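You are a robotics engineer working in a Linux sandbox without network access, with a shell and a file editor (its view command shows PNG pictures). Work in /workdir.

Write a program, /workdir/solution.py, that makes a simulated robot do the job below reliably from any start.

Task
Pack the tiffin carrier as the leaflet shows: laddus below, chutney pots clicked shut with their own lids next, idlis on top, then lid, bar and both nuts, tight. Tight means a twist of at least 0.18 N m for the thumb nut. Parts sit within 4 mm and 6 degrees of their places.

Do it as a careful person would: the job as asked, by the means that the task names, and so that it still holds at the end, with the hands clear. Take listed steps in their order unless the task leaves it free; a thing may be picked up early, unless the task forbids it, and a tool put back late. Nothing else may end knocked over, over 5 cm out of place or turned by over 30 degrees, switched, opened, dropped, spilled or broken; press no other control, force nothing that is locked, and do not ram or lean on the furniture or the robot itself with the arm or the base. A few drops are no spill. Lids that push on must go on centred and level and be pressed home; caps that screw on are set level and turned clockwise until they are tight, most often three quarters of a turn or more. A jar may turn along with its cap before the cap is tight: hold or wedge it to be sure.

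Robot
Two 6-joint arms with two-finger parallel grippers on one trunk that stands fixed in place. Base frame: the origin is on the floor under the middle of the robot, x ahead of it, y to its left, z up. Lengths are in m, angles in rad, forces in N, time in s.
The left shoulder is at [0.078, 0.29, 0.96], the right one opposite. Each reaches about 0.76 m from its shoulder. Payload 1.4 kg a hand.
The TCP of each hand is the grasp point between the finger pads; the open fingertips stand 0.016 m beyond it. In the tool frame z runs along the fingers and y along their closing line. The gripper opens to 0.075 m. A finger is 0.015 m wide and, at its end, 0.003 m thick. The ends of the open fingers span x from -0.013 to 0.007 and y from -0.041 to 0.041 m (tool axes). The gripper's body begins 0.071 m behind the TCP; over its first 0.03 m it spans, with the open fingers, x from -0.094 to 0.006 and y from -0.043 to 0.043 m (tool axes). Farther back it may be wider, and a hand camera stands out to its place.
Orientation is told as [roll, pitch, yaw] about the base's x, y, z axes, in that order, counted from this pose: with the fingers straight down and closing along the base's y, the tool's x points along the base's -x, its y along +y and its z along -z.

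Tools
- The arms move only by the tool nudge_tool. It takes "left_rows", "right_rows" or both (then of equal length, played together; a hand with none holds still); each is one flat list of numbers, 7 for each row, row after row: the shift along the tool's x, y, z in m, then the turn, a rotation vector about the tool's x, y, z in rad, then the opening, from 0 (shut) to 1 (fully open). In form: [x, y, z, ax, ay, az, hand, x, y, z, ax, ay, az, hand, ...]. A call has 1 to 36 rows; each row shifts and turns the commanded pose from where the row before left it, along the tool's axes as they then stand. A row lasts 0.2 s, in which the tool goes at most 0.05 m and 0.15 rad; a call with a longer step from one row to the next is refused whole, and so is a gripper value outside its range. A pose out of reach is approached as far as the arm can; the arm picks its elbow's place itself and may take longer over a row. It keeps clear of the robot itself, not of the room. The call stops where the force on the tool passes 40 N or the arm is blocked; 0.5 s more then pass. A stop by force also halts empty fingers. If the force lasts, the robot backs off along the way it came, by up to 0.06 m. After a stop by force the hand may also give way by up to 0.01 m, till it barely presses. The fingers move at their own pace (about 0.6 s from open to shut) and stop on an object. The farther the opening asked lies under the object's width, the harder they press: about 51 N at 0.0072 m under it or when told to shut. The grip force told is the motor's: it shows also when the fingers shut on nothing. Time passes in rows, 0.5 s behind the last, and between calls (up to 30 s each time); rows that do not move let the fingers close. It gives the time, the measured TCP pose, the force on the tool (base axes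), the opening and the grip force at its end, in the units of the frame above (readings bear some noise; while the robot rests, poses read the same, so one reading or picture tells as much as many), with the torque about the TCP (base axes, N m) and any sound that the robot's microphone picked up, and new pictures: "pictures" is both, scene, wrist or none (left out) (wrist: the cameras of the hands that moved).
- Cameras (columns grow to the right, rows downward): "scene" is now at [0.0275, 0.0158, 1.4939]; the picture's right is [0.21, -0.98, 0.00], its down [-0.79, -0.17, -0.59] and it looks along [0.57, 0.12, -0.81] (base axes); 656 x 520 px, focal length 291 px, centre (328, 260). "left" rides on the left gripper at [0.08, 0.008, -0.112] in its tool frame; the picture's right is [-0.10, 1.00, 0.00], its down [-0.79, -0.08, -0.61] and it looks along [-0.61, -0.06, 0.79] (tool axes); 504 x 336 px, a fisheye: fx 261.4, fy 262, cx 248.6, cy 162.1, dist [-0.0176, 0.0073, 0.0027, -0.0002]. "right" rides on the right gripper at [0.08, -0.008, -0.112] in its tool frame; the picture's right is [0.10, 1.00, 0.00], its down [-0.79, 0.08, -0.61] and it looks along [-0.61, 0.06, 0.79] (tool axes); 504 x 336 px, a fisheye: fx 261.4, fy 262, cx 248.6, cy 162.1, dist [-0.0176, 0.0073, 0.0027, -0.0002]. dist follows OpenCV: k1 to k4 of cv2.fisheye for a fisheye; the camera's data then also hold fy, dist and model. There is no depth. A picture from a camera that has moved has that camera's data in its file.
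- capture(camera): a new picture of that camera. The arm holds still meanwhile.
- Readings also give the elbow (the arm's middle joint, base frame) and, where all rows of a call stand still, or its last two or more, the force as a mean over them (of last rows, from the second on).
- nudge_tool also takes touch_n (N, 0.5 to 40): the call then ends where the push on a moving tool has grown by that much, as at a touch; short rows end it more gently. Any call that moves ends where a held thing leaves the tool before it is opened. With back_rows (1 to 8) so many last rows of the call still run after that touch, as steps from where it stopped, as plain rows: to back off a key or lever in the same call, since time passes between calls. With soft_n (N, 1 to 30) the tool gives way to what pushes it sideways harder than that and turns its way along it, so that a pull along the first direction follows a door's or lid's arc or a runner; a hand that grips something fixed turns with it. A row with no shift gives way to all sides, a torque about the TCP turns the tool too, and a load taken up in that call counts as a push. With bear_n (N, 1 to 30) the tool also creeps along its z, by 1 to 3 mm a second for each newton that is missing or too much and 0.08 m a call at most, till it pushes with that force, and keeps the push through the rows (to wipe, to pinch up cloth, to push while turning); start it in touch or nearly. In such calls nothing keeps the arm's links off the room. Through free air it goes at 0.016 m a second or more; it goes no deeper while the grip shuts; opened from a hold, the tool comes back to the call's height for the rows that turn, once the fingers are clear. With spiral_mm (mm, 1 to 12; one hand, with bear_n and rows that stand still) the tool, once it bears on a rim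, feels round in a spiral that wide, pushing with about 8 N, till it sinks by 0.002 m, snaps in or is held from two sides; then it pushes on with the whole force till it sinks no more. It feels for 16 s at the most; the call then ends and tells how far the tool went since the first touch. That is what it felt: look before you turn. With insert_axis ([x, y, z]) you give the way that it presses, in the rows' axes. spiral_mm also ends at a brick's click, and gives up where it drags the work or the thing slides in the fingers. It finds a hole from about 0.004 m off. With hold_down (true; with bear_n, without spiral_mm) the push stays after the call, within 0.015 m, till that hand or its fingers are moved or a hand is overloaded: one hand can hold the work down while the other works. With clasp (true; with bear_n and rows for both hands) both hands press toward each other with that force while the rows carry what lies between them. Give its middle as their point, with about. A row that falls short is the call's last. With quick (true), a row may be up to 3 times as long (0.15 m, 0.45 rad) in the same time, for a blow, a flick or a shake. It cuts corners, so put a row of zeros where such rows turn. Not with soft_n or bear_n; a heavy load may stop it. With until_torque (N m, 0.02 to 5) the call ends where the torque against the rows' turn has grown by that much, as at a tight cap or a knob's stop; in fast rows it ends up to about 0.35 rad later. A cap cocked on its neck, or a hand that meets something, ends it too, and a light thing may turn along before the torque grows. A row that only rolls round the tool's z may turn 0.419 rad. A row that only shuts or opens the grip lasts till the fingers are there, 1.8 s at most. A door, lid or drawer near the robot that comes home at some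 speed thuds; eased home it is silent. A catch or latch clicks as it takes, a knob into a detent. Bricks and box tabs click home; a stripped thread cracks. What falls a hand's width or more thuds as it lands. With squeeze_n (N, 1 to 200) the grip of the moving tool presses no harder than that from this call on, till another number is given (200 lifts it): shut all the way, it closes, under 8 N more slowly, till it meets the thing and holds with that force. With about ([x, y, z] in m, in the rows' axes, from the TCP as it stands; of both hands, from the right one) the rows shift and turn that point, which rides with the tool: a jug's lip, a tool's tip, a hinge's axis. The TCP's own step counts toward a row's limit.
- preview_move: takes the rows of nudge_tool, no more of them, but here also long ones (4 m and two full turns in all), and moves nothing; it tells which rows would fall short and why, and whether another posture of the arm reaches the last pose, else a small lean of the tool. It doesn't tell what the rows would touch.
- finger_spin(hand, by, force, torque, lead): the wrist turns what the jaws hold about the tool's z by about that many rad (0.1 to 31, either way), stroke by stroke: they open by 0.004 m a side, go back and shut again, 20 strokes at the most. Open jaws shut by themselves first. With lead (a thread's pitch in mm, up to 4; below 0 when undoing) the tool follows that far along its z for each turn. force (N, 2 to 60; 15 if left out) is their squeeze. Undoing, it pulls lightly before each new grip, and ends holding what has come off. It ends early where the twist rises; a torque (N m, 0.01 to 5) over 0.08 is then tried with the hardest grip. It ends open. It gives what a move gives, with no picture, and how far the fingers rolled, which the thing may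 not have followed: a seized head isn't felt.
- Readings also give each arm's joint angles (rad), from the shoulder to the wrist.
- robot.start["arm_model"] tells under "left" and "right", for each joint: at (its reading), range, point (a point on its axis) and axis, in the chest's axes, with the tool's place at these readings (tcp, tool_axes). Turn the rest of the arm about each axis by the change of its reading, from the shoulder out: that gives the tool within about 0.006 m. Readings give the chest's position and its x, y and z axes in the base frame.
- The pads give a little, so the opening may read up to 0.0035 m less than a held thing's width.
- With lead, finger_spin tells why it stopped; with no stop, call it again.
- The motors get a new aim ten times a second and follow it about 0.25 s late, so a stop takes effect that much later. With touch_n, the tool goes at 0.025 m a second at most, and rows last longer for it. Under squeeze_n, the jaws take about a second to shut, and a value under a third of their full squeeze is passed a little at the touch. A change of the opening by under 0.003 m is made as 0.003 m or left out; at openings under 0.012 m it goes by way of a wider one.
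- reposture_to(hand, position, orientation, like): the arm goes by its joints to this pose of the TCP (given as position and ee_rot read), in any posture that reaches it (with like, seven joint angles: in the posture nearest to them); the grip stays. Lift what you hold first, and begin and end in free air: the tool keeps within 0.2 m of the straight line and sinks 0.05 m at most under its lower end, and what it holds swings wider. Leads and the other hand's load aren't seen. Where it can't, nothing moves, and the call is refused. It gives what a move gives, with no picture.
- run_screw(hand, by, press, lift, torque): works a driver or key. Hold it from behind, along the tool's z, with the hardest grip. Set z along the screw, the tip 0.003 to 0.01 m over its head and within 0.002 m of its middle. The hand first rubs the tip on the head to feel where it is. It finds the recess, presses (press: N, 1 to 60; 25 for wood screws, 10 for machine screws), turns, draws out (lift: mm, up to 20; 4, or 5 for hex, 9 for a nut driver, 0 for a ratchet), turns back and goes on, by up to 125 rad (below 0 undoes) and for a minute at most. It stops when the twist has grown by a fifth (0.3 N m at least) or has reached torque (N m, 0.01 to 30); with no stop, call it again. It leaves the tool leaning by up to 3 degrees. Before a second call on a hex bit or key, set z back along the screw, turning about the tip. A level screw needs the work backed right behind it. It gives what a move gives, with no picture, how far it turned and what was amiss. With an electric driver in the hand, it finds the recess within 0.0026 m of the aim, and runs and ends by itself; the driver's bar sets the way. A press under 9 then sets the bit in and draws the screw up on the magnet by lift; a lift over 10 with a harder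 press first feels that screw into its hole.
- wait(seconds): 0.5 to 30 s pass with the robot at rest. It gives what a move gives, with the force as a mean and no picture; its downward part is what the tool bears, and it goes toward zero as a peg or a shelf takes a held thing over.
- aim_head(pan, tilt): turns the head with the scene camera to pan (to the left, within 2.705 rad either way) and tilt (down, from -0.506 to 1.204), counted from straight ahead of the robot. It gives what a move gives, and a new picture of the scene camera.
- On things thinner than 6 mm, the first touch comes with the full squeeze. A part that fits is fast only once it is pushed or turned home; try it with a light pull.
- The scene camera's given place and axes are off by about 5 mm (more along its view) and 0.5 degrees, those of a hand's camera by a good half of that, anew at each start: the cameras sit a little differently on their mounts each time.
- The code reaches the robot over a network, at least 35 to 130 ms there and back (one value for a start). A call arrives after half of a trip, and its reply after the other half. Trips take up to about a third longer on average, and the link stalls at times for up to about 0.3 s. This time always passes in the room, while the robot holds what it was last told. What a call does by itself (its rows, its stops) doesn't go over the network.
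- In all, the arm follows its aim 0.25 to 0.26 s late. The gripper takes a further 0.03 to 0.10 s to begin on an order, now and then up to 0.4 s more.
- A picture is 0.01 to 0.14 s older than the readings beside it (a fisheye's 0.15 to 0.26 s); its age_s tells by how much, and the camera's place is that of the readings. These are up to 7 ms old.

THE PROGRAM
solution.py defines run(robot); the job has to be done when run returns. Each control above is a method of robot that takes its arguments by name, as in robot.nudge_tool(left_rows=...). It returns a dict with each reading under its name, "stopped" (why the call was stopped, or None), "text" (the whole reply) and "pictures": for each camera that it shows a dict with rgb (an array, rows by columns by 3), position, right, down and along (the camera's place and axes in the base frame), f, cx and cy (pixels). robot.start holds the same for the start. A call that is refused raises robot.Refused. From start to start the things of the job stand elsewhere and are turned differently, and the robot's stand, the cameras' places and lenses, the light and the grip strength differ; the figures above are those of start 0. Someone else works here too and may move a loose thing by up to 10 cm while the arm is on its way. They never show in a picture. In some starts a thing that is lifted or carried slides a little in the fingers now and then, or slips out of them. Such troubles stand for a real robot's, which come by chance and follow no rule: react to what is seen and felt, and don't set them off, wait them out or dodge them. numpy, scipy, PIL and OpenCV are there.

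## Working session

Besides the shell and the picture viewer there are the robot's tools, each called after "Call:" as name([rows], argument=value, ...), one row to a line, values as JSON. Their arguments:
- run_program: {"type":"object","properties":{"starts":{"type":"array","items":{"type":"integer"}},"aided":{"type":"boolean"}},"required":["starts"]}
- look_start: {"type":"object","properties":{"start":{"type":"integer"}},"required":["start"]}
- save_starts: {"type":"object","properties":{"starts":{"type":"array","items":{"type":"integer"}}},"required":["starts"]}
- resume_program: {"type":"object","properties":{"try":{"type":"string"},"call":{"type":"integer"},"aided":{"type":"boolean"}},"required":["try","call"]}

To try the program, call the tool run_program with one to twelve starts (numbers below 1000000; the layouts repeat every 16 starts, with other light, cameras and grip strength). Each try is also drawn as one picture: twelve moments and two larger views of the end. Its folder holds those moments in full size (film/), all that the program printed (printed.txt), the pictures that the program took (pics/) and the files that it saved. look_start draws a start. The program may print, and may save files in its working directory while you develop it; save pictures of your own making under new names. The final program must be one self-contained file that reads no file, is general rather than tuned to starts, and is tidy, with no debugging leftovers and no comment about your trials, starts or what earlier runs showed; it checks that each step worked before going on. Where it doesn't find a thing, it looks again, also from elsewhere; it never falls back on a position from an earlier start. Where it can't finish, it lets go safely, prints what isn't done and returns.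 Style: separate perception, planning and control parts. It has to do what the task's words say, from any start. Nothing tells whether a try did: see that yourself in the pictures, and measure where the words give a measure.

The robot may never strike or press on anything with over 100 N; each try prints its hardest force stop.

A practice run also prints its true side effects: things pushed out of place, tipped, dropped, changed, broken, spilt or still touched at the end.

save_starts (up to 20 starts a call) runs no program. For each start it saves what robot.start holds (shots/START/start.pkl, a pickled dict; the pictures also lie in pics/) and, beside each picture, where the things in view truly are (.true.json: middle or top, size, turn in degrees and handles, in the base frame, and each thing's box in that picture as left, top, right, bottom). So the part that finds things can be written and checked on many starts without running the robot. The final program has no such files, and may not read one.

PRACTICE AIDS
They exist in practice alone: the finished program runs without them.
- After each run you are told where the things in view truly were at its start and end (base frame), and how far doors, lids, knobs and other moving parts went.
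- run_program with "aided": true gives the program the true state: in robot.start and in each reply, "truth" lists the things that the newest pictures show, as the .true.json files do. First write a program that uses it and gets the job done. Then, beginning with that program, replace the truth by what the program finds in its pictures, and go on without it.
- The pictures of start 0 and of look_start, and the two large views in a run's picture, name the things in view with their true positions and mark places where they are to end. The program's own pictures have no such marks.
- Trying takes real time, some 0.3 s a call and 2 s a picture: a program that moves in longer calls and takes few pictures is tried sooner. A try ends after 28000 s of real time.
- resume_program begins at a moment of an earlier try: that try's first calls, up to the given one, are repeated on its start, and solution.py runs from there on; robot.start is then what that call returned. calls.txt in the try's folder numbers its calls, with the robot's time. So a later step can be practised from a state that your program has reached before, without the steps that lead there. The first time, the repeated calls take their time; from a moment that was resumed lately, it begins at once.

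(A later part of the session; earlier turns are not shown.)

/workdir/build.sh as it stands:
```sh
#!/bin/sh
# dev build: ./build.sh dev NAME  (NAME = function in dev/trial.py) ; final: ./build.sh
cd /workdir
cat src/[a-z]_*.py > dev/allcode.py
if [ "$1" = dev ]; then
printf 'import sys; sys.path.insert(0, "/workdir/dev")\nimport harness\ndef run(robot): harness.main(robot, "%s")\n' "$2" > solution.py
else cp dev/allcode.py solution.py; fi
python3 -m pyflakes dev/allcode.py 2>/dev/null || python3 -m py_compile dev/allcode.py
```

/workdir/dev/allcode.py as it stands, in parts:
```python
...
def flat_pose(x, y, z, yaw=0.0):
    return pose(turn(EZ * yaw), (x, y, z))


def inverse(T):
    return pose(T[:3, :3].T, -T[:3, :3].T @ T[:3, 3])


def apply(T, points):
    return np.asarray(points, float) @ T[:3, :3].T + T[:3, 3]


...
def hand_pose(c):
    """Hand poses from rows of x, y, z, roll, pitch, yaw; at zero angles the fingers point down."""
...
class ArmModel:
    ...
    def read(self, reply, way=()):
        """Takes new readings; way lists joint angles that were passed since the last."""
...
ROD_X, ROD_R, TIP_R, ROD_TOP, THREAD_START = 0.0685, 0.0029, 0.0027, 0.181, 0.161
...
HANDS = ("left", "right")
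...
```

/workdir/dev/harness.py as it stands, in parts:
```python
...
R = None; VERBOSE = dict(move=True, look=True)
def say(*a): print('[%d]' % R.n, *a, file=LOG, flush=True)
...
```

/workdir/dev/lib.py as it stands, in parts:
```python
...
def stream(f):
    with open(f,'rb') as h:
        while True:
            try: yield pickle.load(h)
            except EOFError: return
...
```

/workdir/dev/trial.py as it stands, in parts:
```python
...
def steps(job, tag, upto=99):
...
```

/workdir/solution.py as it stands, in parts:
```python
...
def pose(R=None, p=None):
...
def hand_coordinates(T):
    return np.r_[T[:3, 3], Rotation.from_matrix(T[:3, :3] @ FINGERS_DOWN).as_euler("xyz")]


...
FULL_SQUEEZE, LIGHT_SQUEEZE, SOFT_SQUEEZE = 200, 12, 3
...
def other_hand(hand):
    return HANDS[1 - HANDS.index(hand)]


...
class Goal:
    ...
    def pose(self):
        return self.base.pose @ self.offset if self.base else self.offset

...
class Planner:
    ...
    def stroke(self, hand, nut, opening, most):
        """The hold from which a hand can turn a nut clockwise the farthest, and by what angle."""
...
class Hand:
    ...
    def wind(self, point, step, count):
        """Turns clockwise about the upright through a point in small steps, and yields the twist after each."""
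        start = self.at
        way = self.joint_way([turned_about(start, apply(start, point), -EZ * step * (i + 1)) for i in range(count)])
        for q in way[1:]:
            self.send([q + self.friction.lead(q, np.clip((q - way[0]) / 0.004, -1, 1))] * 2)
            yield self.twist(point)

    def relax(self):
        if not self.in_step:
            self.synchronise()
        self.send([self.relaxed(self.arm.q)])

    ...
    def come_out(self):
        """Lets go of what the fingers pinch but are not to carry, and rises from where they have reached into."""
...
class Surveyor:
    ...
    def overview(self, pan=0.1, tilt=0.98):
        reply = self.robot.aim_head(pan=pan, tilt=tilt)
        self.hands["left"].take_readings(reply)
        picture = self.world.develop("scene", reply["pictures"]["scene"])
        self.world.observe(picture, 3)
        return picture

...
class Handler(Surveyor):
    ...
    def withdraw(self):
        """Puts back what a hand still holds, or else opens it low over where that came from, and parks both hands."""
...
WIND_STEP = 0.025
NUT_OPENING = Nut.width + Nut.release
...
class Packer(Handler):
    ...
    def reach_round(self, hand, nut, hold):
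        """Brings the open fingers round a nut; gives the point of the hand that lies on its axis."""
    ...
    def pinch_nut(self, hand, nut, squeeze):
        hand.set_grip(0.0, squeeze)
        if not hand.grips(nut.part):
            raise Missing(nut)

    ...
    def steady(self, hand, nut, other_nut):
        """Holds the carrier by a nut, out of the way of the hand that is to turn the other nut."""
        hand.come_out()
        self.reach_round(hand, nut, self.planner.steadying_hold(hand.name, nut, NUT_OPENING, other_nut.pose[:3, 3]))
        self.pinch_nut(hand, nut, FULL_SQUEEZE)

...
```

```bash
cd /workdir && export OMP_NUM_THREADS=1 OPENBLAS_NUM_THREADS=1 && cat dev/strokes.py; grep -h -B6 "left the tool" runs/031_start*/log.txt | cut -c1-170; grep -h "left the tool\|slipped" runs/02[7-9]*/printed.txt runs/030*/printed.txt | cut -c1-120 | grep -v forced
```

```text
exec(open('/workdir/dev/synth.py').read().split("if __name__")[0])
def stacked(s, dx=0, back=-0.018):
    j=synth(s, back); w=j.world
    first=min(t.pose[0,3] for t in j.trays.values())-TRAY_HALF_X
    j.table_edge=lambda y: first-.035+dx
    F=j.work_spot(); j.frame.pose=F; sp=np.zeros(6)
    for t,z in zip(w.all(Tin)+w.all(Lid)+w.all(Bar),(9,54,99,144,150.5)): w.put(t,F@pose(p=EZ*z/1e3),sp,j.frame)
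    for t in w.all((Laddu,Idli,Pot,Cap)): w.remove(t)
    return j
def one(s):
    j=stacked(s); w,P=j.world,j.planner; F=j.frame.pose; out='%2d %s r %.3f '%(s,(F[:2,3]*1e3).round(),np.linalg.norm(F[:2,3]-w.arms['right'].kin.shoulder[:2]))
    for side in (1,-1):
        rod=Goal(j.frame,pose(p=[side*ROD_X,0,ROD_TOP-NUT_SLIDE]),NUT_SLIDE+.017); things=[n for n in w.all(Nut) if not n.packed]
        e,nut,hold=P.best_hold('right',things,[rod]); nut.holder='right'; nut.pose=inverse(hold); g=P.best_goal('right',nut,[rod]); T=g.pose@hold
        o=unit(rod.pose[:3,3]*[1,1,0]-F[:3,3]*[1,1,0])@-unit(T[:3,0]*[1,1,0])
        out+='| e %.1f tilt %.1f out %.2f sl %.2f %.2f '%(e*1e3,hand_coordinates(T)[4],o,w.arms['right'].slack(T),w.arms['right'].slack(g.above(g.lift)@hold))
        w.put(nut,rod.pose,np.zeros(6),j.frame)
        for h in HANDS: out+=h[0]+str([int(f.sum()*.5) for _,f in P.holds_round(h,nut,NUT_OPENING)]).replace(' ','')
    return out
if __name__=='__main__':
    for l in multiprocessing.Pool(2).imap(one,range(16)): print(l)
[553]   move r 22 [ 600. -240.  827.] err [-0.9 -1.  -2. ] 0.7deg dq [ -1.  10. -13.  14.   3.  -2.] bend 0.77 F [6.4, 0.4, -0.5] w 43.2
[555] look r cam 1.0mm 0.06deg tra:100 bar:93 nut:87 nut:93
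[555]   settle True 0 pulses [  1.7   0.7   0.    4.9 -11.3   0.3] -> [  1.7   0.7   0.    4.9 -11.3   0.3]
[556]   move r 7 [ 601. -240.  795.] err [-0.4 -0.3 -0.2] 0.1deg dq [-0. -3.  8. -6. -0. -2.] bend 0.85 F [-6.8, -0.9, -1.2] w 66.4
[556]   settle True 0 pulses [ 0.4  0.3 -0.8 -0.1  1.3 -1. ] -> [ 0.4  0.3 -0.8 -0.1  1.3 -1. ]
[557] look r cam 0.6mm 0.05deg tra:100 bar:93 nut:85 nut:91
[559]    >> nudge_tool stopped in row 6 (right hand): the held thing left the tool; the commanded pose is now the measured one ['stopped in row 6 (right hand): the held t
[559] the right hand was stopped: stopped in row 6 (right hand): the held thing left the tool; the commanded pose is now the measured one
--
[566]   move l 7 [368. 549. 770.] err [-1.   0.3 -1.2] 0.2deg dq [-2.  3. -0.  1. -0. -4.] bend 1.47 F [-2.3, -1.7, -0.5] w 48.0
[567]      pulse [ 0.   0.   0.  -3.  -3.5  2.5] got [ 0.2 -0.1 -0.2 -0.3 -3.   0.2]
[567]   settle True 1 pulses [ 0.9 -0.2  0.2  2.4 -2.6  2.4] -> [ 0.4  0.2  0.1  4.5 -0.4  2.4]
[568] look l cam 0.6mm 0.05deg tra:100 fra:88(1.0,0.2) lid:79
[570]   move l 7 [369. 548. 803.] err [ 0.3 -0.4 -0.6] 0.2deg dq [ 2.  4. -4.  4.  1.  2.] bend 1.43 F [-0.3, 0.6, -2.0] w 34.8
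[571] look l cam 0.2mm 0.08deg tra:98 fra:90(0.7,0.2) lid:80(0.2,0.4)
[572]    >> nudge_tool stopped in row 6 (left hand): the held thing left the tool; the commanded pose is now the measured one ['stopped in row 6 (left hand): the held thi
[572] the left hand was stopped: stopped in row 6 (left hand): the held thing left the tool; the commanded pose is now the measured one
--
[96]   move l 7 [459. 316. 786.] err [-0.9 -0.9 -2. ] 0.1deg dq [ 2.  2.  6. -6.  0.  1.] bend 1.32 F [0.7, 0.1, 0.2] w 26.0
[97]      pulse [ 0.  -1.8  0.  -2.2  4.9  0. ] got [-1.4 -6.2  0.2 -1.8  3.4 -1.2]
[98]      pulse [0.  3.3 0.  0.  0.  0. ] got [-1.9 11.4 -0.7  1.  -0.4 -0.5]
[99]      pulse [ 0.  -6.  -1.   0.  -4.7  3.5] got [  0.3   0.  -13.6  -1.5  -1.3   5.2]
[99]   settle False 3 pulses [ 0.9  0.9  1.  -0.  -1.5  1.7] -> [-3.8 -0.5  0.  -2.1  9.7 -2.6]
[100] look l cam 0.8mm 0.24deg fra:87 idl:100 lad:100 pot:84 div:67 lid:100
[102]    >> nudge_tool stopped in row 7 (left hand): the held thing left the tool; the commanded pose is now the measured one ['stopped in row 7 (left hand): the held thi
[102] the left hand was stopped: stopped in row 7 (left hand): the held thing left the tool; the commanded pose is now the measured one
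[120] the right hand was stopped: stopped in row 12 (right hand): the held thing left the tool; the commanded pose is no
[327] the left hand was stopped: stopped in row 7 (left hand): the held thing left the tool; the commanded pose is now t
[87] the left hand was stopped: stopped in row 7 (left hand): the held thing left the tool; the commanded pose is now th
the right hand was stopped: stopped in row 6 (right hand): the held thing left the tool; the commanded pose is now the m
the red pot slipped out of the right hand
the laddu slipped out of the right hand
```

```bash
cd /workdir && export OMP_NUM_THREADS=1 OPENBLAS_NUM_THREADS=1 && cat > dev/twists.py <<'E'
exec(open('/workdir/dev/lib.py').read())
import re
for d in sorted(glob.glob('/workdir/runs/%s*'%sys.argv[1]))[int(sys.argv[2]):int(sys.argv[3])]:
    log=open(d+'/log.txt').read(); st={int(b):int(a) for a,b in re.findall(r'\[(\d+)\] STEP (\d+)',log)}
    print(d[-7:]); cur=None; seqs=[]
    for n,name,kw,r in stream(d+'/calls.pkl'):
        if n<=st[26]: continue
        h=[x for x in HANDS if x+'_rows' in kw]
        ok=name=='nudge_tool' and len(kw[h[0]+'_rows'])==14 and np.abs(kw[h[0]+'_rows'][3:6]).max()>.005 and np.abs(kw[h[0]+'_rows'][7:13]).max()<2e-4
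        if not ok: cur=None; continue
        h=h[0]; T=hand_pose([*r[h+'_position'],*r[h+'_ee_rot']]); shut=kw[h+'_rows'][6]==0
        if cur is None: cur=[h,shut,[]]; seqs.append(cur)
        lever=-T[:3,:3]@np.array([0,0,.013]); tw=r[h+'_torque'][2]+np.cross(lever,r[h+'_ft_force'])[2]
        cur[2].append((r[h+'_ee_rot'][2],tw))
    idle=0
    for h,shut,v in seqs:
        v=np.array(v)
        if not shut: idle=v[2:,1].mean() if len(v)>2 else idle; continue
        print('  ',h[0],'idle %.2f'%idle,'n',len(v),' '.join('%.0f:%.2f'%(np.degrees(v[0,0]-a),t-idle) for a,t in v[::-1][::max(1,len(v)//12)][::-1]))
E
python3 dev/twists.py 031 0 12
```

```text
start19
   r idle 0.11 n 3 0:0.17 1:0.30 2:0.33
   l idle 0.13 n 44 1:0.20 6:0.14 10:0.16 14:0.17 18:0.18 22:0.19 26:0.21 31:0.23 35:0.22 39:0.26 43:0.25 48:0.28 52:0.26 56:0.26 60:0.32
   r idle 0.11 n 3 0:0.19 0:0.44 1:0.56
start20
   r idle 0.12 n 14 0:0.20 1:0.18 2:0.25 4:0.26 5:0.25 7:0.27 8:0.23 9:0.31 10:0.30 12:0.28 13:0.29 14:0.29 16:0.32 17:0.35
   l idle 0.12 n 50 1:0.13 7:0.12 12:0.11 18:0.16 24:0.20 30:0.20 35:0.22 41:0.24 47:0.25 52:0.23 58:0.28 64:0.27 69:0.30
   l idle 0.11 n 4 0:0.23 1:0.30 2:0.34 4:0.36
   r idle 0.12 n 3 0:0.19 1:0.43 1:0.44
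start33
   r idle 0.14 n 4 0:0.17 1:0.27 2:0.30 3:0.36
   l idle 0.11 n 37 0:0.13 4:0.14 8:0.16 12:0.20 16:0.23 20:0.22 25:0.23 29:0.24 33:0.28 37:0.25 41:0.24 46:0.27 50:0.31
   r idle 0.13 n 3 0:0.19 0:0.40 1:0.45
start34
   r idle 0.14 n 37 0:0.11 4:0.14 9:0.21 13:0.18 17:0.26 21:0.22 25:0.22 29:0.27 34:0.23 38:0.29 42:0.27 46:0.30 50:0.31
   l idle 0.13 n 3 0:0.21 0:0.38 1:0.50
start36
   r idle 0.13 n 50 1:0.11 7:0.17 13:0.16 18:0.20 24:0.19 30:0.21 35:0.21 41:0.25 46:0.24 52:0.26 58:0.29 63:0.26 69:0.35
   l idle 0.11 n 3 0:0.27 0:0.47 1:0.53
start38
   r idle 0.12 n 31 0:0.12 3:0.16 5:0.19 8:0.21 11:0.22 14:0.23 16:0.22 19:0.26 22:0.25 25:0.24 28:0.27 30:0.27 33:0.24 36:0.28 39:0.31 41:0.31
   l idle 0.12 n 2 0:0.31 0:0.47
start40
   r idle 0.13 n 3 0:0.23 1:0.35 2:0.32
   l idle 0.11 n 34 1:0.17 4:0.17 7:0.24 10:0.22 12:0.22 15:0.25 18:0.27 21:0.23 24:0.25 26:0.29 29:0.28 32:0.27 35:0.27 38:0.26 40:0.27 43:0.28 46:0.31
   r idle 0.11 n 4 0:0.23 1:0.30 3:0.29 4:0.30
start43
   r idle 0.14 n 44 1:0.19 6:0.21 10:0.22 14:0.21 18:0.19 23:0.24 27:0.25 31:0.23 35:0.22 39:0.24 44:0.26 48:0.26 52:0.26 56:0.25 60:0.33
   l idle 0.12 n 3 0:0.22 0:0.37 1:0.50
start45
   r idle 0.15 n 50 2:0.17 7:0.17 13:0.08 19:0.14 24:0.18 30:0.17 36:0.14 42:0.14 48:0.13 53:0.10 59:0.09 65:0.14 71:0.10
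   r idle 0.17 n 9 0:0.02 1:0.05 3:0.09 4:0.10 5:0.18 6:0.26 7:0.26 8:0.34 10:0.34
   l idle 0.13 n 4 0:0.23 1:0.28 2:0.37 3:0.38
start48
   r idle 0.17 n 10 0:0.09 1:0.06 3:0.08 4:0.09 6:0.08 7:0.09 8:0.11 9:0.17 11:0.39 11:0.43
   l idle 0.13 n 6 0:0.14 1:0.24 2:0.28 3:0.28 4:0.35 6:0.34
start56
   r idle 0.13 n 3 0:0.17 1:0.33 2:0.39
   l idle 0.10 n 22 0:0.14 1:0.25 3:0.25 4:0.24 5:0.29 7:0.20 8:0.28 10:0.28 11:0.30 12:0.33 14:0.29 15:0.29 17:0.30 18:0.29 19:0.30 21:0.30 22:0.28 24:0.29 25:0.28 26:0.29 28:0.33 29:0.32
   r idle 0.14 n 3 0:0.09 0:0.44 1:0.55
start61
   r idle 0.20 n 46 0:0.11 4:0.19 9:0.12 13:0.23 17:0.18 22:0.18 25:0.25 30:0.20 34:0.26 39:0.23 43:0.23 47:0.26 51:0.25 55:0.25 60:0.29 64:0.30
   l idle 0.13 n 4 0:0.19 0:0.30 2:0.39 3:0.46
```

```bash
cd /workdir && export OMP_NUM_THREADS=1 OPENBLAS_NUM_THREADS=1 && grep -l -i "crack" runs/0*/log.txt | head; cat > dev/turns.py <<'E'
exec(open('/workdir/dev/lib.py').read())
import re
def wrapd(a): return (a+180)%360-180
for d in sorted(glob.glob('/workdir/runs/%s*'%sys.argv[1]))[int(sys.argv[2]):int(sys.argv[3])]:
    log=open(d+'/log.txt').read(); st={int(b):int(a) for a,b in re.findall(r'\[(\d+)\] STEP (\d+)',log)}
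    if 26 not in st: continue
    F=None; seq={1:[],-1:[]}
    for n,name,kw,r in stream(d+'/calls.pkl'):
        if n<=st[21]: continue
        for x in r.get('truth') or []:
            if x['name']=='tiffin frame': F=flat_pose(*x['centre'][:2],.74,np.radians(x['yaw'])); fy=x['yaw']
        for x in r.get('truth') or []:
            if x['name']=='thumb nut' and F is not None:
                p=apply(inverse(F),x['centre'])
                if abs(p[1])<.005 and abs(abs(p[0])-ROD_X)<.005 and p[2]<.184:
                    s=1 if x['centre'][1]>F[1,3] else -1; step=max(k for k,v in st.items() if v<n)
                    seq[s].append((n,step,x['yaw']-fy,x['centre'][2],x['foot_top_z'],x['tilt']))
    print(d[-7:])
    for s in (1,-1):
        v=seq[s]; tot=0; out=[]
        for a,b in zip(v,v[1:]):
            dd=(a[2]-b[2]+40)%360-40; tot+=dd
            if abs(dd)>2: out.append('%d/s%d:%d(%.0f)'%(b[0],b[1],tot,b[3]*1e3-740))
        print('  ','L' if s>0 else 'R',' '.join(out[-7:]),'end',tot)
E
python3 dev/turns.py 031 0 12; python3 - <<'E'
exec(open('/workdir/dev/lib.py').read())
for n,name,kw,r in stream('/workdir/runs/031_start34/calls.pkl'):
    if r.get('truth'): T=r['truth']
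print([x for x in T if 'nut' in x['name'] or 'bar' in x['name']])
E
```

```text
start19
   L  end 0
   R  end 0
start20
   L  end 0
   R  end 0
start33
   L  end 0
   R  end 0
start34
   L  end 0
   R  end 0
start36
   L  end 0
   R  end 0
start38
   L  end 0
   R  end 0
start40
   L  end 0
   R  end 0
start43
   L  end 0
   R  end 0
start45
   L  end 0
   R  end 0
start48
   L  end 0
   R  end 0
start56
   L  end 0
   R  end 0
start61
   L  end 0
   R  end 0
[{'name': 'carrying bar', 'centre': [0.365, -0.017, 0.919], 'size': [0.159, 0.022, 0.055], 'yaw': -48.0, 'tilt': 0, 'foot_top_z': [0.891, 0.947]}, {'name': 'thumb nut', 'centre': [0.412, -0.067, 0.916], 'size': [0.026, 0.026, 0.018], 'yaw': -63.0, 'tilt': 0, 'foot_top_z': [0.907, 0.925]}, {'name': 'thumb nut', 'centre': [0.319, 0.035, 0.916], 'size': [0.026, 0.026, 0.018], 'yaw': -54.0, 'tilt': 0, 'foot_top_z': [0.907, 0.925]}]
```

```bash
cd /workdir && export OMP_NUM_THREADS=1 OPENBLAS_NUM_THREADS=1 && python3 - <<'E'
exec(open('/workdir/dev/lib.py').read())
for n,name,kw,r in stream('/workdir/runs/031_start34/calls.pkl'):
    if n>640 and r.get('truth'): print(n,name,[(x['name'][-5:],x['yaw'],x['centre']) for x in r['truth'] if 'nut' in x['name'] or 'frame' in x['name']]) if n%7==0 else 0
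E
```

```text
644 nudge_tool [('frame', -47.0, [0.366, -0.017, 0.831])]
651 nudge_tool [('frame', -47.0, [0.366, -0.017, 0.831])]
658 nudge_tool [('frame', -47.0, [0.366, -0.017, 0.831])]
665 nudge_tool [('frame', -47.0, [0.366, -0.016, 0.831])]
672 nudge_tool [('frame', -47.0, [0.366, -0.016, 0.831])]
679 nudge_tool [('frame', -47.0, [0.365, -0.016, 0.831])]
686 nudge_tool [('frame', -47.0, [0.365, -0.016, 0.831])]
693 capture [('frame', -47.0, [0.365, -0.016, 0.831])]
700 nudge_tool [('frame', -47.0, [0.365, -0.016, 0.831])]
707 nudge_tool [('frame', -47.0, [0.365, -0.016, 0.831])]
714 nudge_tool [('frame', -46.0, [0.365, -0.016, 0.831])]
721 nudge_tool [('frame', -46.0, [0.365, -0.016, 0.831])]
728 nudge_tool [('frame', -46.0, [0.365, -0.016, 0.831])]
735 nudge_tool [('frame', -46.0, [0.365, -0.016, 0.831])]
742 nudge_tool [('frame', -46.0, [0.365, -0.016, 0.831])]
749 nudge_tool [('frame', -47.0, [0.365, -0.016, 0.831])]
756 nudge_tool [('frame', -47.0, [0.365, -0.016, 0.831])]
763 nudge_tool [('frame', -47.0, [0.365, -0.016, 0.831])]
770 nudge_tool [('frame', -47.0, [0.365, -0.016, 0.831])]
777 nudge_tool [('frame', -47.0, [0.365, -0.016, 0.831])]
784 nudge_tool [('frame', -47.0, [0.365, -0.016, 0.831])]
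791 nudge_tool [('frame', -47.0, [0.365, -0.016, 0.831])]
798 nudge_tool [('frame', -47.0, [0.365, -0.016, 0.831])]
805 capture [('frame', -47.0, [0.365, -0.016, 0.831])]
812 nudge_tool [('frame', -47.0, [0.365, -0.016, 0.831])]
819 nudge_tool [('frame', -47.0, [0.365, -0.016, 0.831])]
826 capture [('frame', -47.0, [0.365, -0.016, 0.831])]
833 nudge_tool [('frame', -47.0, [0.365, -0.016, 0.831])]
840 nudge_tool [('frame', -47.0, [0.365, -0.016, 0.831])]
847 nudge_tool [('frame', -47.0, [0.365, -0.016, 0.831])]
854 nudge_tool [('frame', -47.0, [0.365, -0.016, 0.831])]
861 nudge_tool [('frame', -47.0, [0.365, -0.016, 0.831])]
868 nudge_tool [('frame', -47.0, [0.365, -0.017, 0.831])]
875 nudge_tool [('frame', -47.0, [0.365, -0.017, 0.831])]
882 capture [('frame', -47.0, [0.365, -0.017, 0.831])]
889 nudge_tool [('frame', -47.0, [0.365, -0.017, 0.831])]
896 nudge_tool [('frame', -47.0, [0.365, -0.017, 0.831])]
903 nudge_tool [('frame', -47.0, [0.365, -0.017, 0.831])]
910 nudge_tool [('frame', -48.0, [0.365, -0.016, 0.831])]
917 aim_head [('frame', -48.0, [0.365, -0.016, 0.831]), ('b nut', -63.0, [0.412, -0.067, 0.916]), ('b nut', -54.0, [0.319, 0.035, 0.916])]
```

```bash
cd /workdir && export OMP_NUM_THREADS=1 OPENBLAS_NUM_THREADS=1 && cat >> dev/trial.py <<'E'
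def nut_truth(job):
    T = harness.R.aim_head(pan=0.1, tilt=0.98).get('truth') or []
    return [(x['name'][-3:], x['yaw'], x['centre'][1], x['foot_top_z'][0], x['tilt']) for x in T if x['name'] in ('thumb nut', 'tiffin frame', 'carrying bar')]
def probe_one(job, name, sense, limit, strokes, count):
    nuts = dict(zip(HANDS, sorted(job.nuts.values(), key=lambda nut: -nut.pose[1, 3])))
    hand, nut = job.hands[name], nuts[name]
    for _ in range(strokes):
        hold, angle = job.planner.stroke(name, nut, NUT_OPENING, 1.4 if sense > 0 else 0.45)
        point = job.reach_round(hand, nut, hold)
        idle = np.mean(list(hand.wind(point, sense * WIND_STEP, 6))[2:]); hand.relax()
        t0 = nut_truth(job); job.pinch_nut(hand, nut, FULL_SQUEEZE); t1 = nut_truth(job); y0 = hand_coordinates(hand.at)[5]; out = []
        for twist in hand.wind(point, sense * WIND_STEP, count):
            out.append((round(float(np.degrees(y0 - hand_coordinates(hand.at)[5])), 1), round(float(twist - idle), 3)))
            if len(out) > 2 and abs(np.median([o[1] for o in out[-3:]])) > limit: break
        hand.relax(); say('PROBE', repr((name, sense, float(idle), out, t0, t1, nut_truth(job))))
        if len(out) < count: return
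def probe(job, tag):
    steps(job, tag, 26); even = int(os.getcwd().split('start')[-1]) % 2 == 0
    for name in ('left', 'right'):
        nuts = dict(zip(HANDS, sorted(job.nuts.values(), key=lambda nut: -nut.pose[1, 3])))
        helper = job.hands[other_hand(name)]; job.busy = helper; job.steady(helper, nuts[helper.name], nuts[name]); job.busy = job.hands[name]; job.busy.come_out()
        if even: probe_one(job, name, -1, .9, 1, 30)
        probe_one(job, name, 1, .8, 3, 48)
        if not even: probe_one(job, name, -1, 1.0, 1, 30)
    job.withdraw(); job.overview()
E
./build.sh dev probe; cat solution.py
```

```text
import sys; sys.path.insert(0, "/workdir/dev")
import harness
def run(robot): harness.main(robot, "probe")
```

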